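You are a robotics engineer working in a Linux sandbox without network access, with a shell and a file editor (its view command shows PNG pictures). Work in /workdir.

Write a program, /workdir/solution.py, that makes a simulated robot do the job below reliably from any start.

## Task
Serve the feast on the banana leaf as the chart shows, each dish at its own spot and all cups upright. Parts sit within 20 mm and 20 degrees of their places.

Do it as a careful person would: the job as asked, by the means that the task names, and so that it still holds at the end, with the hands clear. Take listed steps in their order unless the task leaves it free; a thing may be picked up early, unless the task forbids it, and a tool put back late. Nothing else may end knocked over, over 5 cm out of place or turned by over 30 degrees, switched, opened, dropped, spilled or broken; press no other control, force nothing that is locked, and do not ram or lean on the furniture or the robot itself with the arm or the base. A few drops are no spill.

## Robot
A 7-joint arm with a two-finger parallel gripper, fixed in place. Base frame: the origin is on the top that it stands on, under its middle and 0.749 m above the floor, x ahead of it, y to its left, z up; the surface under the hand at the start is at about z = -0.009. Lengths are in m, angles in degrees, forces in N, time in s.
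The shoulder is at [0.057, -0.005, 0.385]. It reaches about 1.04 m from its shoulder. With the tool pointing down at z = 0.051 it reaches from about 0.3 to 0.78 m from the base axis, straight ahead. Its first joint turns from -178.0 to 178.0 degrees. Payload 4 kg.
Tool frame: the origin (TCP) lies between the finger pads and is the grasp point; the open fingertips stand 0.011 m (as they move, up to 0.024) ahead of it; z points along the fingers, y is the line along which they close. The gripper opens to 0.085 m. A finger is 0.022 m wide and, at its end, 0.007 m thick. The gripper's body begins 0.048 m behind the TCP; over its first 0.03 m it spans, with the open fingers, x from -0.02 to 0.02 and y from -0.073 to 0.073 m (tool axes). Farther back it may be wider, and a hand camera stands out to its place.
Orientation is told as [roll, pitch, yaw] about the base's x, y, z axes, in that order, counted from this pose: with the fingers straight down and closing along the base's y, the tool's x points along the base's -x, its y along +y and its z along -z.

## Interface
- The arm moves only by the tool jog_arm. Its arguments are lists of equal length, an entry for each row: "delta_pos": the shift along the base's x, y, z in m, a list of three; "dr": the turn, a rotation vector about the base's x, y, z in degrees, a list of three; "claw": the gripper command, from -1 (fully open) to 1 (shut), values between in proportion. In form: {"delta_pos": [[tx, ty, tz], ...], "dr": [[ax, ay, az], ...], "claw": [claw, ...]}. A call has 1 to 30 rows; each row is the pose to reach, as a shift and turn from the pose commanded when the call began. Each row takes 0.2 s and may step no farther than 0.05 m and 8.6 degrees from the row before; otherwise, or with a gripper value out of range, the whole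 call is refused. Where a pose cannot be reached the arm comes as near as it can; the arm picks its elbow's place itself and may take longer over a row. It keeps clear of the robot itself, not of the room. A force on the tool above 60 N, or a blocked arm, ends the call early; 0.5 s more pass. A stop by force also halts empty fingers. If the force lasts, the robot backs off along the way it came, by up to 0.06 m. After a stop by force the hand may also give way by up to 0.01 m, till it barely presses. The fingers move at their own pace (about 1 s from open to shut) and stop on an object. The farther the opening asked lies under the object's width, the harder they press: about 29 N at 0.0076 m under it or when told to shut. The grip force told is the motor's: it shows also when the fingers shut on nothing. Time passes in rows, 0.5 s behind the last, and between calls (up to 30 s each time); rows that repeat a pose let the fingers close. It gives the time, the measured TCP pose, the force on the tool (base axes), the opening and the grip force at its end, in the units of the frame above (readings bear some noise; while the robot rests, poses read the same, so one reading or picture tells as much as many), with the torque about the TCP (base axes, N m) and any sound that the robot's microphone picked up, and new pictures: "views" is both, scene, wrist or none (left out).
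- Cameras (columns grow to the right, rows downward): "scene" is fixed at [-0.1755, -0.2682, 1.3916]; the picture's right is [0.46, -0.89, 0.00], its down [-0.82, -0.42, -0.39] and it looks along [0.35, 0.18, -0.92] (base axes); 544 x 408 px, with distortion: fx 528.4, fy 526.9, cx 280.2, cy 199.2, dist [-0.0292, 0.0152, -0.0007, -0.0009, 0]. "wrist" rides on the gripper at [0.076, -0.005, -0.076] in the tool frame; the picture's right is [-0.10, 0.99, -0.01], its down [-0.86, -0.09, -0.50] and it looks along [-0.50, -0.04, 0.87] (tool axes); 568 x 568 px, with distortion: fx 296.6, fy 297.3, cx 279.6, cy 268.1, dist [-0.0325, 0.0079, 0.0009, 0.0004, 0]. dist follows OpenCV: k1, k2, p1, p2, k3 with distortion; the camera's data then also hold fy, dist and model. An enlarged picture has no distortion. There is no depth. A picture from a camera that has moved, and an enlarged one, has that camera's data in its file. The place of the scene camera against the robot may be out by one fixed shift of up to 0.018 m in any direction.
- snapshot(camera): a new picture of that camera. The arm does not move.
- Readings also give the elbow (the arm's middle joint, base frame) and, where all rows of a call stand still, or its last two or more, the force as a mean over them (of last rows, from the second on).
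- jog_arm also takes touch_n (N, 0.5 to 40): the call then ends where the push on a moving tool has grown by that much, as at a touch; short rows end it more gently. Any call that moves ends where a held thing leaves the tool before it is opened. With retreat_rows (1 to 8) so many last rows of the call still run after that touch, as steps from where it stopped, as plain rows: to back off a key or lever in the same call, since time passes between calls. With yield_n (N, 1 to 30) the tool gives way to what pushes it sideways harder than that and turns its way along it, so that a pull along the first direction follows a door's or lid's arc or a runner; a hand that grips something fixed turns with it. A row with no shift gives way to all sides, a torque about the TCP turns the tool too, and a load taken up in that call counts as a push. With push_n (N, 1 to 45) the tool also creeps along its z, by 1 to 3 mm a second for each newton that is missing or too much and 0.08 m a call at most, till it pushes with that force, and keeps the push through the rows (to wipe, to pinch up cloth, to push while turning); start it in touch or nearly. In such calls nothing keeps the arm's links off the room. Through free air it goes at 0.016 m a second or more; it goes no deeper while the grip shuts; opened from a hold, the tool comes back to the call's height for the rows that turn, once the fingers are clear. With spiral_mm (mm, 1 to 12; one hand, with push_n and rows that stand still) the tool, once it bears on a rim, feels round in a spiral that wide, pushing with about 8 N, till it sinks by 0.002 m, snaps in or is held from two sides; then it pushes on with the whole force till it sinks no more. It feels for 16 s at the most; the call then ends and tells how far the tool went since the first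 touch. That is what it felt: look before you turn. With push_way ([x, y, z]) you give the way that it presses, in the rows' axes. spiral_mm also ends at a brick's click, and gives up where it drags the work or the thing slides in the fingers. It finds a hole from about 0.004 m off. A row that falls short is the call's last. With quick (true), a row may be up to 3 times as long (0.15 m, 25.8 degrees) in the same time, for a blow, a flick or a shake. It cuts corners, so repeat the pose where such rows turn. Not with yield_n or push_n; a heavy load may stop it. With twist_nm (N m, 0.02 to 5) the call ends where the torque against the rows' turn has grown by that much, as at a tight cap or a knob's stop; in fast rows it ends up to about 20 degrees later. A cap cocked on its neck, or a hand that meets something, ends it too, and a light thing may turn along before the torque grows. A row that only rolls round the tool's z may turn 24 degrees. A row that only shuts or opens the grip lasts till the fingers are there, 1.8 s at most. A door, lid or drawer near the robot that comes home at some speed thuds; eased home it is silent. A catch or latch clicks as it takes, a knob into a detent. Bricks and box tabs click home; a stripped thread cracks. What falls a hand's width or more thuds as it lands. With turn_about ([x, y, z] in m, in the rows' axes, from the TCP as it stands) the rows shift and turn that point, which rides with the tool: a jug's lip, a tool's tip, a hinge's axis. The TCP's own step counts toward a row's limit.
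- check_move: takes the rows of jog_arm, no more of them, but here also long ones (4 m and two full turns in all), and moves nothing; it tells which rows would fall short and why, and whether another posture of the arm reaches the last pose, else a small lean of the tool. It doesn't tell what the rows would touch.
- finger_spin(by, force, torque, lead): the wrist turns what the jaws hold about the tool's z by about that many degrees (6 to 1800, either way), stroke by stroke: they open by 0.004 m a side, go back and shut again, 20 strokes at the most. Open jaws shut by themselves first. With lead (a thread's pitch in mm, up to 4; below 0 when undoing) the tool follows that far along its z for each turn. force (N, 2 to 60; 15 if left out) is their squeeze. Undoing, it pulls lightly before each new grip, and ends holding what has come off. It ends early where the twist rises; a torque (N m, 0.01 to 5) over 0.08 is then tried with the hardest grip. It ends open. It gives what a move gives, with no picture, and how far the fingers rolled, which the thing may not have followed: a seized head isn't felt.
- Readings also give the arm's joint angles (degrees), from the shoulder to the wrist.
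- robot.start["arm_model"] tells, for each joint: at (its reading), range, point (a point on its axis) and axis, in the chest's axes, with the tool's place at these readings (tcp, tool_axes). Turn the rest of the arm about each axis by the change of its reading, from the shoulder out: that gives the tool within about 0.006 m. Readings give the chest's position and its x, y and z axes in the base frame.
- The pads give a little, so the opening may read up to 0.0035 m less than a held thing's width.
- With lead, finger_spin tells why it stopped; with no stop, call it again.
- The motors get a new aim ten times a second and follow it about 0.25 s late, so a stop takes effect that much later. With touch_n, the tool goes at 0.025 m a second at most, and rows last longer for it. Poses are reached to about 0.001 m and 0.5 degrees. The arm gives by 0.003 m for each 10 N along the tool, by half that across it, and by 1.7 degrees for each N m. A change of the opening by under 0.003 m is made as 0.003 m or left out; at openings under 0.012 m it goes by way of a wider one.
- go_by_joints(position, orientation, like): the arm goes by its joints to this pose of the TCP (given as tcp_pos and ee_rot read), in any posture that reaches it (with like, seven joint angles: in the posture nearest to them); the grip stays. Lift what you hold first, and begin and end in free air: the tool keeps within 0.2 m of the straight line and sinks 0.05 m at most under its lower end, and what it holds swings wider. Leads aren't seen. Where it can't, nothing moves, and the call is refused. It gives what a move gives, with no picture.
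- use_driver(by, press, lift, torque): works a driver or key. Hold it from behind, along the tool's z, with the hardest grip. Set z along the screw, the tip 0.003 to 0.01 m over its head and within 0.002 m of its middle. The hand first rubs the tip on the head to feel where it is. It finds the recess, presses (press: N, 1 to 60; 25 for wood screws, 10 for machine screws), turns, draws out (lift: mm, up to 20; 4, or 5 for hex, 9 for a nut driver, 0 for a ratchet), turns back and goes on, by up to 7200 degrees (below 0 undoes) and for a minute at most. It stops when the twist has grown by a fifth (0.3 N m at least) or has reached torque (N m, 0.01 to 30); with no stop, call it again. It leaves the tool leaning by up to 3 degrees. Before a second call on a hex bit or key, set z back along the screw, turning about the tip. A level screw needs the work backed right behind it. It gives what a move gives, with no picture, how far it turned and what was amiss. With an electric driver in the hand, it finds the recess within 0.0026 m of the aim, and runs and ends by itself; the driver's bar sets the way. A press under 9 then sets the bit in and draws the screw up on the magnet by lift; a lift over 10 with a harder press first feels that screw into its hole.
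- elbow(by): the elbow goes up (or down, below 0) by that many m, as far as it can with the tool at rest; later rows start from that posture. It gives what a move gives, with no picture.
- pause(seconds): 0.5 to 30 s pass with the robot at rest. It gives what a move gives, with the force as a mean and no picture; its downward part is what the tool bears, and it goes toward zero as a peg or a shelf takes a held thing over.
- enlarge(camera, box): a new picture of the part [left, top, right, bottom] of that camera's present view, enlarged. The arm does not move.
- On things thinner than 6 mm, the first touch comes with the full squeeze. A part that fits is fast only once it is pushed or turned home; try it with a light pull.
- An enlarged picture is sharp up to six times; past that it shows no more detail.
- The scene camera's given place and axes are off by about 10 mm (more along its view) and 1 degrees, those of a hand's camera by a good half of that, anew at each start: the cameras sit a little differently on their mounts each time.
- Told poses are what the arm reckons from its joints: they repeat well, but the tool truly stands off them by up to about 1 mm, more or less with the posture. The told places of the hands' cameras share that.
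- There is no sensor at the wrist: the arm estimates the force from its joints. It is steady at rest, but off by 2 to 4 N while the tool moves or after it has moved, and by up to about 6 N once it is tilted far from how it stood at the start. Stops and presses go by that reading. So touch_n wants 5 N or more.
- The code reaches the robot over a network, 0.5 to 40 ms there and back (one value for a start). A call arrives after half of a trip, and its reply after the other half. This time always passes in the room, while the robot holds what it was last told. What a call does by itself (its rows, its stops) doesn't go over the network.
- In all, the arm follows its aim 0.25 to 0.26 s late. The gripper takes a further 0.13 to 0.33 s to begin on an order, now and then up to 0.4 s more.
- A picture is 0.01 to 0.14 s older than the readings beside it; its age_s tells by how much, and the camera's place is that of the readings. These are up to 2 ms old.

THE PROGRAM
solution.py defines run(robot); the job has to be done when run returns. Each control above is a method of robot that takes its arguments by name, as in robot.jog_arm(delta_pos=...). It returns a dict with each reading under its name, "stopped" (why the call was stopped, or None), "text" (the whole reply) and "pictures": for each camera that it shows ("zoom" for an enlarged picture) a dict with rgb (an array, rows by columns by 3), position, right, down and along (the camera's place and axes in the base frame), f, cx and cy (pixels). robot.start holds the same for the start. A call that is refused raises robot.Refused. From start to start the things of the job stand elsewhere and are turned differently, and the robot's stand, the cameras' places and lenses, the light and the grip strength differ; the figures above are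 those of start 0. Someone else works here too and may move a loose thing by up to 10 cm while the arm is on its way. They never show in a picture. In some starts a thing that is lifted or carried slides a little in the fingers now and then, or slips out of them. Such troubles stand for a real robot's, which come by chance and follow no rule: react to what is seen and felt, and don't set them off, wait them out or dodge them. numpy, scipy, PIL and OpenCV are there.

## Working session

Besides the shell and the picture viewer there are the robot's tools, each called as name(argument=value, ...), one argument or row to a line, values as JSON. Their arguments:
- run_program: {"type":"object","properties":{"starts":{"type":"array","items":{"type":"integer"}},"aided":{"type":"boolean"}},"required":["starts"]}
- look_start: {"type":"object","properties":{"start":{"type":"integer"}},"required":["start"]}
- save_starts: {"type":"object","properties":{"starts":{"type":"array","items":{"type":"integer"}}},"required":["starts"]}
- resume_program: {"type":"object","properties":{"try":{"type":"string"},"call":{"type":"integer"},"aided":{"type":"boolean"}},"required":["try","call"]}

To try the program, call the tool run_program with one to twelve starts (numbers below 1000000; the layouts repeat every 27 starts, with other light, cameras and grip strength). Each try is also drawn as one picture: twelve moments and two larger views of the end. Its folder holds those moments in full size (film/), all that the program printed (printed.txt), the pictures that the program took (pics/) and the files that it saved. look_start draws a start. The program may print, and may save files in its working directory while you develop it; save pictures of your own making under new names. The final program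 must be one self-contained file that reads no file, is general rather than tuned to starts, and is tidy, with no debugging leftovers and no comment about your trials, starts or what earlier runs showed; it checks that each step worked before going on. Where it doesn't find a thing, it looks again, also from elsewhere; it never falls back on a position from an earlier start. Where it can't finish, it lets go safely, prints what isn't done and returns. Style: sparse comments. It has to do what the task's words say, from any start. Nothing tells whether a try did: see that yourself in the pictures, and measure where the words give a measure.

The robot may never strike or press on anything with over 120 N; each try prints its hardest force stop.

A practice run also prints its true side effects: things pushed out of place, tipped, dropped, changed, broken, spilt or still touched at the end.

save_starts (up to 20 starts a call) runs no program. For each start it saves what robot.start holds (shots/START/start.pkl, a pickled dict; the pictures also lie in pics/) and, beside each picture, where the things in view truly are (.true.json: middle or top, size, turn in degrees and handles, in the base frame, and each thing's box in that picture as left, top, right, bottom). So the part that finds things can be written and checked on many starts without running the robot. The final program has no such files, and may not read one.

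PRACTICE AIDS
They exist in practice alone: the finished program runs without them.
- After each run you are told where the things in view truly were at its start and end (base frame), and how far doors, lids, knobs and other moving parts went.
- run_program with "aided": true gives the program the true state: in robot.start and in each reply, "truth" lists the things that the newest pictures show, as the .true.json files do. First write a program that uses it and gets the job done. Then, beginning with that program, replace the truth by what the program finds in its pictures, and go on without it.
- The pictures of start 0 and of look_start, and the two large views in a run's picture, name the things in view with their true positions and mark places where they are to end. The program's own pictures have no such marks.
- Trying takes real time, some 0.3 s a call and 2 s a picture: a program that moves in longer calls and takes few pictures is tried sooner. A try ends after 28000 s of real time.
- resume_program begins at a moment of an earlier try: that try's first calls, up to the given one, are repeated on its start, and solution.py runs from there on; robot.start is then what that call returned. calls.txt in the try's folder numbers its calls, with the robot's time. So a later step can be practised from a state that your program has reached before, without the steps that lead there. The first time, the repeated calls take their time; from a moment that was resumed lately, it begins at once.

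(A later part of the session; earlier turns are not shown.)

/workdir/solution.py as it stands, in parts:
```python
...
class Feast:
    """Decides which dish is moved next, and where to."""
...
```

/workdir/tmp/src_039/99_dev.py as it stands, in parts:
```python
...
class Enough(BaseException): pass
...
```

```bash
cd /workdir && cat tmp/w.py; cat src/99_dev.py; cat build.sh; grep -n "^class \|^def \|    def " src/20_camera.py src/30_room.py src/40_dishes.py | cut -c1-150
```

```text
from det import *
def resume(run,name='first'):
    run=sorted(glob.glob('/workdir/runs/'+run+'*'))[-1]
    E=pickle.load(open(run+'/%s.pkl'%name,'rb'));room=Room();vars(room).update(E['room']);room.chart=Chart.__new__(Chart);vars(room.chart).update(E['chart'])
    shapes={k:Shape(f,p,np.multiply(s,room.scale/1000)) for k,(f,p,*s) in SHAPES.items()}
    D=[Dish(n,shapes[m[1]],m[3],g,f,l) for m,(n,g,f,l) in zip(MENU,E['dishes'])]
    return run,room,D,Finder(room,E['white'],D),lambda a,b:views_of(run,S,E['cal'],b,a)[0]
def crop(v,p,rad,size,polys=()):
    c=v.project(p);r=max(3,int(rad*v.focal[0]/((p-v.eye)@v.frame[:3,2])))
    im=cv2.resize(cv2.getRectSubPix(v.rgb,(2*r,2*r),tuple(map(float,c))),(size,size),interpolation=cv2.INTER_CUBIC)[...,::-1].copy()
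    for P in polys: cv2.polylines(im,[cv2.convexHull(((v.project(P)-c)*size/2/r+size/2-0.5).round().astype(np.int32))],True,(0,255,0))
    return im


_run = run
LIMIT = 1400
PEEK = False
class Enough(BaseException): pass
def run(robot):
    import pickle, time
    log = [('start', {}, robot.start)]
    class Spy:
        start, Refused = robot.start, robot.Refused
        def __getattr__(self, name):
            def call(**kw):
                if len(log) > LIMIT: raise Enough()
                try:
                    r = getattr(robot, name)(**kw)
                except robot.Refused as e:
                    log.append((name, kw, {'refused': str(e)})); raise
                log.append((name, kw, r))
                return r
            return call
    import builtins
    out = open('dev.txt', 'w')
    t0 = time.time()
    def note(*a):
        out.write('[%d %.0fs] ' % (len(log) - 1, time.time() - t0) + ' '.join(map(str, a)) + '\n'); out.flush()
    globals()['note'] = note
    def keep(scout, name='first'):
        room = scout.room
        pickle.dump(dict(call=len(log) - 1, cal=scout.arm.calibration.values, white=scout.finder.white, chart=vars(room.chart),
                         room={k: v for k, v in vars(room).items() if k != 'chart'},
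                         dishes=[(d.name, d.goal, d.frame, d.lost) for d in scout.dishes]), open(name + '.pkl', 'wb'))
    globals()['keep'] = keep
    np.set_printoptions(precision=4, suppress=True, linewidth=200)
    try:
        _run(Spy())
    except Enough:
        print('DEV call limit')
    finally:
        note('end cpu', time.process_time())
        for _, _, r in log:
            for p in r.get('pictures', {}).values():
                p.pop('rgb', None)
        pickle.dump(log, open('log.pkl', 'wb'))
#!/bin/bash
# build.sh [final]
cd /workdir
if [ "$1" = final ]; then cat src/[0-8]*.py | grep -v '# DEV' > solution.py; else cat src/[0-8]*.py $EXTRA src/99_dev.py > solution.py; fi
python3 -m py_compile solution.py && wc -l solution.py
src/20_camera.py:3:def lookup(image, pixels):
src/20_camera.py:10:def disc(radius):
src/20_camera.py:14:def greenness(tone):
src/20_camera.py:18:def is_green(tone):
src/20_camera.py:22:def told_tool(reading):
src/20_camera.py:26:def edge_field(tone):
src/20_camera.py:35:class View:
src/20_camera.py:38:    def __init__(self, reading, calibration):
src/20_camera.py:55:    def tone(self):
src/20_camera.py:60:    def edges(self):
src/20_camera.py:64:    def eye(self):
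src/20_camera.py:67:    def cover(self, points, margin, wholly=True):
src/20_camera.py:73:    def project(self, points):
src/20_camera.py:82:    def local_rays(self, pixels):
src/20_camera.py:87:    def sees(self, points):
src/20_camera.py:90:    def sample(self, points):
src/20_camera.py:96:    def features(self):
src/20_camera.py:108:class Matches:
src/20_camera.py:111:    def __init__(self, views):
src/20_camera.py:122:    def rays(self, cameras):
src/20_camera.py:127:    def misses(self, cameras):
src/20_camera.py:133:    def green_points(self, cameras):
src/20_camera.py:142:class Calibration:
src/20_camera.py:147:    def __init__(self, kinematics):
src/20_camera.py:151:    def error(self, angles):
src/20_camera.py:156:    def cameras(self, views):
src/20_camera.py:160:    def adjust(self, views):
src/20_camera.py:162:        def misfit(x, tolerance):
src/30_room.py:3:class Sheet:
src/30_room.py:6:    def __init__(self, frame, low, high, step):
src/30_room.py:11:    def local(self, cells):
src/30_room.py:15:    def vote(self, views, test):
src/30_room.py:23:    def blend(self, views):
src/30_room.py:34:def blobs(mask):
src/30_room.py:39:def solid(mask, close, trim):
src/30_room.py:45:def filled(blob, like):
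src/30_room.py:49:def round_hull(flat, count, carried):
src/30_room.py:61:def chart_plane(points):
src/30_room.py:81:class Chart:
src/30_room.py:84:    def __init__(self, views, points):
src/30_room.py:96:    def behind_foot(self, points):
src/30_room.py:99:    def clearance(self, points):
src/30_room.py:104:    def leaf_guess(self, views):
src/30_room.py:114:    def read(self, views):
src/30_room.py:138:class Icon:
src/30_room.py:145:def pointing(cells):
src/30_room.py:156:def fit_leaf(views, outline, middle, angle, scale):
src/30_room.py:158:    def placed(x):
src/30_room.py:161:    def misfit(x):
src/30_room.py:182:class Room:
src/30_room.py:185:    def __init__(self):
src/30_room.py:189:    def measure(self, views, outline):
src/30_room.py:202:    def on_leaf(self, points):
src/30_room.py:205:    def off_board(self, points):
src/30_room.py:211:    def ground(self, point):
src/30_room.py:216:    def ground_clearance(self, points):
src/30_room.py:223:    def clearance(self, points):
src/30_room.py:229:    def stray(self, points):
src/30_room.py:235:    def hides(self, eye, points):
src/40_dishes.py:35:class Shape:
src/40_dishes.py:38:    def __init__(self, form, grip, size):
src/40_dishes.py:64:    def distance(self, frame, points):
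src/40_dishes.py:71:    def under(self, axes):
src/40_dishes.py:75:    def postures(self, tilts):
src/40_dishes.py:82:    def plain(self, axes):
src/40_dishes.py:88:    def outline(self, frame, view, count=36):
src/40_dishes.py:98:def is_lying(frame):
src/40_dishes.py:102:def facing(frame, view):
src/40_dishes.py:106:def spin_spread(shape, frame):
src/40_dishes.py:110:def doubled(normals):
src/40_dishes.py:115:def tone_gap(a, b):
src/40_dishes.py:121:def edge_profiles(shape, frame, views, offsets, bands=(0,)):
src/40_dishes.py:138:def fit_body(shape, guess, views, spread, axes=np.eye(3)):
src/40_dishes.py:143:    def frame_at(x):
src/40_dishes.py:175:class Sighting:
src/40_dishes.py:183:def best_first(sightings):
src/40_dishes.py:187:def apart(sightings, count):
src/40_dishes.py:196:def shapes_of(dishes):
src/40_dishes.py:201:class Dish:
src/40_dishes.py:213:    def bottom(self):
src/40_dishes.py:217:    def parked(self):
src/40_dishes.py:220:    def colour_gap(self, tone):
src/40_dishes.py:226:    def likeness(self, sighting):
src/40_dishes.py:233:    def claim(self, sighting):
src/40_dishes.py:239:    def is_served(self, distance=0.008, angle=np.radians(11)):
src/40_dishes.py:247:def lay_out(icons, room):
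src/40_dishes.py:264:def spacing(a, b):
src/40_dishes.py:272:class Finder:
src/40_dishes.py:275:    def __init__(self, room, white, dishes):
src/40_dishes.py:279:    def known(self):
src/40_dishes.py:282:    def blot(self, views, wholly):
src/40_dishes.py:288:    def resting(self, shape, place, axes):
src/40_dishes.py:302:    def best_views(self, views, point):
src/40_dishes.py:309:    def looks(self, shape, frame, views):
src/40_dishes.py:321:    def examine(self, shape, guess, views, spread, axes=np.eye(3)):
src/40_dishes.py:325:    def examine_resting(self, shape, guess, views):
src/40_dishes.py:329:    def settled(self, shape, frame):
src/40_dishes.py:338:    def hints(self, view, shapes, tilts):
src/40_dishes.py:367:    def leads(self, wanted, views, tilts):
src/40_dishes.py:371:    def search(self, wanted, views, tilts=UPRIGHT):
src/40_dishes.py:394:    def can_rest(self, body):
src/40_dishes.py:402:    def scrutinize(self, shape, place, views):
src/40_dishes.py:420:    def strays(self, dish, views):
src/40_dishes.py:429:    def identify(self, wanted, sightings, least=0.6):
src/40_dishes.py:448:    def tell_face(self, dish, view):
src/40_dishes.py:462:    def in_sight(self, dish, view, steep):
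src/40_dishes.py:474:    def confirm(self, dish, view):
src/40_dishes.py:487:    def update(self, view, focus=None):
```

```bash
cd /workdir && sed -n 1,34p src/40_dishes.py; sed -n 195,272p src/40_dishes.py; sed -n 1,200p src/30_room.py
```

```text
# ---------------------------------------------------------------- the dishes

# Form; the grip force that holds it, in N; its size for a leaf of usual length, in mm.
SHAPES = {'cup': ('cup', 3, 50.4, 50.4, 29.8), 'small cup': ('cup', 3, 36.6, 36.6, 23.9),
          'tumbler': ('cup', 3, 46.6, 46.6, 55.8), 'mound': ('dome', 0.8, 55.8, 55.8, 36.7),
          'pappadam': ('ball', 0.6, 57.7, 57.7, 19.0), 'fritter': ('ball', 0.4, 39.7, 39.7, 27.9),
          'chunk': ('cube', 3, 19.8, 19.8, 17.9), 'banana': ('spindle', 0.4, 79.2, 26.8, 26.6)}

# Name, shape, and the tones of the icon and of the food, against white paper.
MENU = [('thoran', 'cup', (0.03, 0.02, -0.1), (-0.06, -0.07, -0.17)),
        ('curd', 'cup', (0.1, 0.1, 0.11), (0.05, 0.06, 0.06)),
        ('beet', 'cup', (-0.06, -0.96, -0.44), (-0.05, -0.86, -0.34)),
        ('avial', 'cup', (0.0, -0.1, -0.99), (-0.14, -0.22, -0.86)),
        ('beans', 'cup', (-1.12, -0.79, -1.11), (-1.07, -0.73, -1.14)),
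        ('pumpkin', 'cup', (-0.07, -0.59, -1.23), (-0.18, -0.71, -1.15)),
        ('ginger', 'small cup', (-0.93, -1.1, -1.09), (-0.81, -1.01, -1.04)),
        ('mango', 'small cup', (-0.15, -1.03, -1.06), (-0.25, -1.1, -1.19)),
        ('lime', 'small cup', (-0.08, -0.21, -1.18), (-0.13, -0.31, -1.11)),
        ('jaggery payasam', 'tumbler', (-0.65, -0.99, -1.19), (-0.49, -0.83, -1.08)),
        ('milk payasam', 'tumbler', (0.0, -0.03, -0.06), (-0.07, -0.15, -0.18)),
        ('rice', 'mound', (-0.05, -0.11, -0.16), (-0.02, -0.11, -0.14)),
        ('rice', 'mound', (-0.05, -0.11, -0.16), (-0.02, -0.11, -0.14)),
        ('pappadam', 'pappadam', (-0.02, -0.15, -0.63), (-0.05, -0.19, -0.61)),
        ('fritter', 'fritter', (-0.79, -1.09, -1.21), (-0.7, -1.04, -1.19)),
        ('chunk', 'chunk', (-0.1, -0.34, -0.78), (-0.08, -0.28, -0.65)),
        ('chunk', 'chunk', (-0.1, -0.34, -0.78), (-0.08, -0.28, -0.65)),
        ('banana', 'banana', (0.02, -0.08, -1.07), (-0.12, -0.23, -1.02))]

# The two pale curries differ most in that one has red and green bits in it.
GARNISHED = {'thoran': 1, 'curd': -1}

UPRIGHT, LYING, ASKEW = (0,), (90,), (0, 20, 38, 54, 68, 88, 105, 130, 155, 180)



def shapes_of(dishes):
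    return list(dict.fromkeys(dish.shape for dish in dishes))


@dataclass(eq=False)
class Dish:
    name: str
    shape: Shape
    tone: tuple
    goal: np.ndarray
    frame: np.ndarray = None
    lost: bool = True
    parking: np.ndarray = None
    tries: int = 0
    searches: int = 0

    @property
    def bottom(self):
        return pos(self.frame)[2] - self.shape.under(rot(self.frame))

    @property
    def parked(self):
        return self.parking is not None and norm(pos(self.frame) - self.parking) < 0.03

    def colour_gap(self, tone):
        """How far the tone is from this food's, allowing for glare and for a vivid camera."""
        colour, change = np.exp(self.tone), np.linspace(0, 0.6, 13)[:, None]
        glaring, vivid = colour + change, colour + 0.8 * change * (colour - colour.mean())
        return np.min(tone_gap(np.log([glaring, vivid]), tone) + 0.15 * change.T)

    def likeness(self, sighting):
        if sighting.shape is not self.shape:
            return 0.0
        colour = 0.2 - 0.1 * is_lying(sighting.frame) if sighting.tone is None else self.colour_gap(sighting.tone)
        garnish = max(0, -GARNISHED.get(self.name, 0) * sighting.garnish)
        return sighting.merit - 0.5 * colour - 2 * colour ** 2 - 0.07 * garnish

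    def claim(self, sighting):
        """The likeness, less the more the dish would have to have moved or turned over."""
        moved = 0 if self.frame is None else norm(pos(sighting.frame) - pos(self.frame))
        return (self.likeness(sighting) - 0.2 * moved + 0.12 * min(sighting.frame[2, 2], 0)
                - (not self.lost) * (0.12 + (moved > 0.13)))

    def is_served(self, distance=0.008, angle=np.radians(11)):
        if self.lost or self.frame[2, 2] < np.cos(angle) or norm((pos(self.frame) - pos(self.goal))[:2]) > distance:
            return False
        period = self.shape.period
        spin = bearing(self.frame[:3, 0]) - bearing(self.goal[:3, 0])
        return not period or abs((spin + period / 2) % period - period / 2) < angle


def lay_out(icons, room):
    """The dishes, each with the place on the leaf that its icon has on the chart."""
    shapes = {key: Shape(form, grip, np.multiply(size, room.scale / 1000))
              for key, (form, grip, *size) in SHAPES.items()}
    misfit = np.array([[tone_gap(icon.tone, tone) + 2 * abs(np.log(drawn / shapes[key].footprint))
                        + abs(np.log(icon.slimness * shapes[key].half[1] / shapes[key].half[0]))
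                        for icon in icons for drawn in [(icon.radius - 0.0014) * room.scale]]
                       for _, key, tone, _ in MENU])
    rows, columns = linear_sum_assignment(misfit)
    if len(rows) < len(MENU) or misfit[rows, columns].max() > 0.7:
        raise Trouble('the chart could not be read')
    note('chart misfit', misfit[rows, columns].max())  # DEV
    return [Dish(name, shapes[key], tone,
                 room.leaf @ pose(pos(icons[k].frame) * room.scale + shapes[key].half * Z, rot(icons[k].frame)))
            for (name, key, _, tone), k in zip(MENU, columns)]


def spacing(a, b):
    """The gap between two bodies as seen from above; below zero where they overlap."""
    shadow = apply(b.frame, np.vstack([b.shape.points[::5], 0 * Z]))
    shadow[:, 2] = pos(a.frame)[2]
    return min(a.shape.distance(a.frame, shadow).min(),
               b.shape.distance(at_height(b.frame, shadow[0, 2]), pos(a.frame)))


class Finder:
# ---------------------------------------------------------------- chart, leaf and board

class Sheet:
    """A grid of points in the x-y plane of a frame, on which pictures are laid."""

    def __init__(self, frame, low, high, step):
        self.frame, self.low, self.step = frame, np.array(low), step
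        x, y = np.meshgrid(np.arange(low[0], high[0], step), np.arange(low[1], high[1], step))
        self.points = apply(frame, np.stack([x, y, 0 * x], -1))

    def local(self, cells):
        flat = self.low + self.step * np.asarray(cells, float)
        return np.concatenate([flat, 0 * flat[..., :1]], -1)

    def vote(self, views, test):
        """Where most of the views that see a point pass the test on its tone."""
        total = 0
        for view in views:
            tone, seen = view.sample(self.points)
            total = total + np.where(test(tone), 1, -1) * seen
        return total > 0

    def blend(self, views):
        """One picture of the sheet, mostly from the views that show each point sharpest."""
        total, weights = 0, 1e-12
        for view in views:
            tone, seen = view.sample(self.points)
            sight = view.eye - self.points
            weight = (seen * np.maximum(sight @ self.frame[:3, 2], 0) / dot(sight, sight))[..., None] ** 6
            total, weights = total + weight * tone, weights + weight
        return (total / weights).astype(np.float32)


def blobs(mask):
    found = cv2.findContours(mask.astype(np.uint8), cv2.RETR_EXTERNAL, cv2.CHAIN_APPROX_NONE)[0]
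    return sorted(found, key=cv2.contourArea, reverse=True)


def solid(mask, close, trim):
    """The blobs of a mask once gaps are closed, holes filled and thin parts cut off."""
    mask = cv2.morphologyEx(mask.astype(np.uint8), cv2.MORPH_CLOSE, disc(close))
    return blobs(cv2.morphologyEx(cv2.fillPoly(mask, blobs(mask), 1), cv2.MORPH_OPEN, disc(trim)))


def filled(blob, like):
    return cv2.fillPoly(np.zeros(like.shape[:2], np.uint8), [blob], 1)


def round_hull(flat, count, carried):
    """Evenly spaced points round the hull of flat points: what they carry, and outward normals."""
    order = cv2.convexHull(flat.astype(np.float32), returnPoints=False)[:, 0]
    order = np.r_[order, order[0]]
    sides = np.diff(flat[order], axis=0)
    run = np.r_[0, np.cumsum(norm(sides))]
    stations = np.linspace(0, run[-1], 2 * count + 1)
    values = np.stack([np.interp(stations, run, column) for column in np.c_[flat, carried][order].T], -1)
    along = unit(np.diff(values[::2, :2], axis=0))
    return values[1::2, 2:], along[:, ::-1] * (1, -1)


def chart_plane(points):
    """A frame on the leaning plane that holds most points: x to the right, y up the slope."""
    points = points[(points[:, 2] > 0.04) & (points[:, 2] < 0.35)]
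    if len(points) < 15:
        raise Trouble('the chart is not in sight')
    a, b, c = points[np.random.default_rng(0).integers(len(points), size=(3, 400))]
    normals = unit(np.cross(b - a, c - a))
    near = abs(dot(points - a[:, None], normals[:, None])) < 0.005
    leaning = (abs(normals[:, 2]) < 0.9) & (abs(normals[:, 2]) > 0.1)
    points = points[near[np.argmax(near.sum(1) * leaning)]]
    if len(points) < 15:
        raise Trouble('the chart is not in sight')
    middle = points.mean(0)
    normal = np.linalg.svd(points - middle, full_matrices=False)[2][2]
    normal *= np.sign(normal[2])
    right = unit(np.cross(Z, normal))
    up = np.cross(normal, right)
    return pose(middle - up * middle[2] / up[2], np.c_[right, up, normal])


class Chart:
    """Where the chart stands, and what is drawn on it."""

    def __init__(self, views, points):
        self.frame = chart_plane(points)
        sheet = Sheet(self.frame, (-0.4, 0.015), (0.4, 0.36), 0.002)
        green = solid(sheet.vote(views, is_green), 3, 3)
        if not green or cv2.contourArea(green[0]) * sheet.step ** 2 < 0.02:
            raise Trouble('the chart is not in sight')
        drawn = sheet.local(green[0][:, 0])
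        self.low, self.high = drawn.min(0), drawn.max(0)
        self.middle = apply(self.frame, (self.low + self.high) / 2)[0]
        self.right = self.frame[:3, 0]
        self.back = np.cross(Z, self.right)

    def behind_foot(self, points):
        return (points - pos(self.frame)) @ self.back

    def clearance(self, points):
        half = max((self.high[0] - self.low[0]) / 2, 0.17) + 0.011
        return outside((points - pos(self.frame)) @ self.frame[:3, 2],
                       abs((points - self.middle) @ self.right) - half, points[..., 2] - 0.285)

    def leaf_guess(self, views):
        """The middle and length of the green patch that lies before the chart."""
        sheet = Sheet(pose(0.007 * Z), (-0.3, -0.9), (1.0, 0.9), 0.003)
        green = solid(sheet.vote(views, is_green) & (self.behind_foot(sheet.points) < 0), 3, 10)
        if not green or cv2.contourArea(green[0]) * sheet.step ** 2 < 0.03:
            raise Trouble('the leaf is not in sight')
        axes = np.c_[self.right, self.back, Z]
        patch = apply(sheet.frame, sheet.local(green[0][:, 0])) @ axes
        return axes @ (patch.min(0) + patch.max(0)) / 2, np.ptp(patch[:, 0])

    def read(self, views):
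        """The paper's tone, the drawn leaf's outline and the icons, scaled to a leaf of usual length."""
        sheet = Sheet(self.frame, self.low - 0.01, self.high + 0.01, 0.0008)
        tone = sheet.blend(views)
        hull = cv2.convexHull(solid(is_green(tone), 6, 3)[0])
        leaf = filled(hull, tone)
        white = np.median(tone[cv2.dilate(leaf, disc(3)) == 0], 0)
        tone -= white
        middle = (hull.min(0) + hull.max(0)) / 2
        step = LEAF_LENGTH / np.ptp(hull[..., 0])
        green = greenness(tone)
        icons = []
        for blob in solid((green < 0.6 * np.median(green[leaf > 0])) * cv2.erode(leaf, disc(4)), 0, 4):
            mask = filled(blob, tone)
            cells = (np.argwhere(mask)[:, ::-1] - middle) * step
            core = cv2.erode(mask, disc(5)) > 0
            if core.any():
                icons.append(Icon(pose(np.r_[cells.mean(0), 0], about(Z, pointing(cells))),
                                  step * np.sqrt(len(cells) / np.pi), np.linalg.cond(cells - cells.mean(0)),
                                  np.median(tone[core], 0)))
        return white, (hull[:, 0] - middle) * step, icons


@dataclass
class Icon:
    frame: np.ndarray
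    radius: float
    slimness: float
    tone: np.ndarray


def pointing(cells):
    """The way of a long patch that has its bulge on the right, or of a square patch's sides."""
    spots = (cells - cells.mean(0)) @ (1, 1j)
    stretch = np.mean(spots ** 2)
    if abs(stretch) < 0.4 * np.mean(abs(spots) ** 2):
        return np.angle(-np.mean(spots ** 4)) / 4
    angle = np.angle(stretch) / 2
    spots = spots * np.exp(-1j * angle)
    return angle + np.pi * (np.mean(spots.real ** 2 * spots.imag) < 0)


def fit_leaf(views, outline, middle, angle, scale):
    """Lay the drawn outline on the real leaf's edge; give the leaf's frame and scale."""
    def placed(x):
        return x[:3] + x[4] * points @ about(Z, x[3]).T

    def misfit(x):
        edge = eyes + rays * ((x[2] - eyes[:, 2]) / rays[:, 2])[:, None]
        return dot(edge - placed(x)[which], outward[which]) / 0.001

    points, normals = (np.pad(part, ((0, 0), (0, 1))) for part in round_hull(outline, 120, outline))
    x = np.r_[middle, angle, scale]
    for reach in (0.03, 0.015, 0.008, 0.006):
        outward, offsets, found = normals @ about(Z, x[3]).T, np.linspace(-reach, reach, 41), []
        probes = placed(x)[:, None] + offsets[:, None] * outward[:, None]
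        for view in views:
            tone, seen = view.sample(probes)
            drop = greenness(tone)[:, :-6] - greenness(tone)[:, 6:]
            found += [(k, view.eye, probes[k, drop[k].argmax() + 3] - view.eye)
                      for k in np.flatnonzero(seen.all(1) & is_green(tone[:, 0]) & (drop.max(1) > 0.1))]
        if len(found) < 60:
            raise Trouble('the edge of the leaf is not in sight')
        which, eyes, rays = map(np.array, zip(*found))
        x = least_squares(misfit, x, loss='cauchy', f_scale=reach / 0.006).x
    return pose(x[:3], about(Z, x[3])), x[4]


class Room:
    """The fixed things round the work, as far as they are known."""

    def __init__(self):
        self.chart = self.leaf = None
        self.level = 0.02

    def measure(self, views, outline):
        """Find the leaf, and the board's edges where the wood's warm colour ends."""
        middle, length = self.chart.leaf_guess(views)
        self.leaf, self.scale = fit_leaf(views, outline, middle, bearing(self.chart.right), length / LEAF_LENGTH)
        self.level = pos(self.leaf)[2]
        self.outline = (outline * self.scale).astype(np.float32)
        self.board = []
        for angle, first, span in ((np.pi, 0.25, 0.13), (0, 0.25, 0.13), (-np.pi / 2, 0.14, 0.4)):
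            sheet = Sheet(self.leaf @ pose(-LEAF_THICK * Z, about(Z, angle)),
                          (first, -span), (first + 0.3, span), 0.002)
            warmth = np.median(sheet.blend(views) @ (1, 0, -1), 0)
            self.board.append(first + sheet.step * (np.argmax(warmth[:-2] - warmth[2:]) + 1))
```

```bash
cd /workdir && cat tmp/det.py; grep -n "def views_of" -A22 dev.py; cat tile.py; ls runs/039_start556/pics | grep png | head -34 | tr '\n' ' '
```

```text
import sys;sys.path.insert(0,'/workdir')
from dev import *
import time
S=source();globals().update({k:v for k,v in S.items() if k[0]!='_'})
KEY={'thoran':'thoran','curd':'curd','beet':'beet','avial':'avial','fried bean':'beans','pumpkin':'pumpkin','ginger':'ginger','mango':'mango','lime':'lime','jaggery pay':'jaggery payasam','milk':'milk payasam','mound':'rice','papp':'pappadam','fritter':'fritter','chunk':'chunk','small banana':'banana'}
def nm(t): return next((v for k,v in KEY.items() if k in t['name']),None)
SH={m[0]:m[1] for m in MENU}
def one(run):
    t0=time.time();V,cal,room,white,icons=setting(run,S);T=truth_of(run)
    shapes={k:Shape(f,np.array(s)*room.scale/1000) for k,(f,*s) in SHAPES.items()};inv={v:k for k,v in shapes.items()}
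    F=Finder(room,white);G=F.search(V,list(shapes.values()))
    return run,T,[(inv[g.shape],g.frame,g.merit,g.tone) for g in G],time.time()-t0
if __name__=='__main__':
    from multiprocessing import Pool
    cv2.setNumThreads(0)
    pickle.dump(Pool(2).map(one,runs_surveyed()),open('tmp/det.pkl','wb'))
26:def views_of(run,S,values=None,upto=10**9,since=1):
27-    V=[];L=log_of(run);cal=S['Calibration'](S['Kinematics'](L[0][2]))
28-    if values is not None: cal.values=values
29-    for k,(n,kw,r) in enumerate(L):
30-        if since<=k<=upto and 'wrist' in r.get('pictures',{}):
31-            p=r['pictures']['wrist'];p['rgb']=cv2.imread(p['file'])[...,::-1].copy()
32-            v=S['View'](r,cal);v.call=k;v.reply=r;V.append(v)
33-    return V,cal
34-def runs_surveyed(): return sorted(glob.glob('/workdir/runs/01[12]_*'))
35-def truth_of(run,upto=10**9):
36-    T=[]
37-    for n,kw,r in log_of(run)[:upto]:
38-        for t in r.get('truth',[]) or []:
39-            if not any(o['name']==t['name'] and np.linalg.norm(np.subtract(o.get('centre',o.get('top')),t.get('centre',t.get('top'))))<0.01 for o in T): T.append(t)
40-    return T
41-def survey(run,S,upto=10**9):
42-    V,cal=views_of(run,S,upto=upto);f=run+'/cal.pkl'
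43-    if not os.path.exists(f):
44-        pts=cal.adjust(V);pickle.dump((cal.values,pts),open(f,'wb'))
45-    cal.values,pts=pickle.load(open(f,'rb'))
46-    for v,F in zip(V,cal.cameras(V)): v.frame=F
47-    return V,cal,pts
48-def setting(run,S,upto=10**9):
import sys,cv2,numpy as np
def tile(ims,cols,out,size=None):
    if size: ims=[cv2.resize(i,size,interpolation=cv2.INTER_AREA) for i in ims]
    h=max(i.shape[0] for i in ims);w=max(i.shape[1] for i in ims)
    rows=-(-len(ims)//cols)
    o=np.zeros((rows*h,cols*w,3),np.uint8)
    for k,i in enumerate(ims):
        if i.ndim==2: i=np.dstack([i]*3)
        o[k//cols*h:k//cols*h+i.shape[0],k%cols*w:k%cols*w+i.shape[1]]=i
    cv2.imwrite(out,o)
if __name__=='__main__':
    tile([cv2.imread(f) for f in sys.argv[3:]],int(sys.argv[2]),sys.argv[1])
000_scene.png 000_wrist.png 006_wrist.png 008_wrist.png 011_wrist.png 013_wrist.png 015_wrist.png 018_wrist.png 021_wrist.png 024_wrist.png 027_wrist.png 030_wrist.png 033_wrist.png 036_wrist.png 041_wrist.png 044_wrist.png 048_wrist.png 052_wrist.png 055_wrist.png 057_wrist.png 061_wrist.png 064_wrist.png 066_wrist.png 069_wrist.png 072_wrist.png 076_wrist.png 081_wrist.png 083_wrist.png 087_wrist.png 091_wrist.png 096_wrist.png 098_wrist.png 102_wrist.png 131_wrist.png 
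```

```bash
cd /workdir && cat > tmp/x14.py <<'E'


def _stop(self):
    raise Enough()
Feast.serve = _stop
Feast.__init__ = lambda self, *a: None
E
EXTRA=tmp/x14.py ./build.sh
```

```text
2050 solution.py
```

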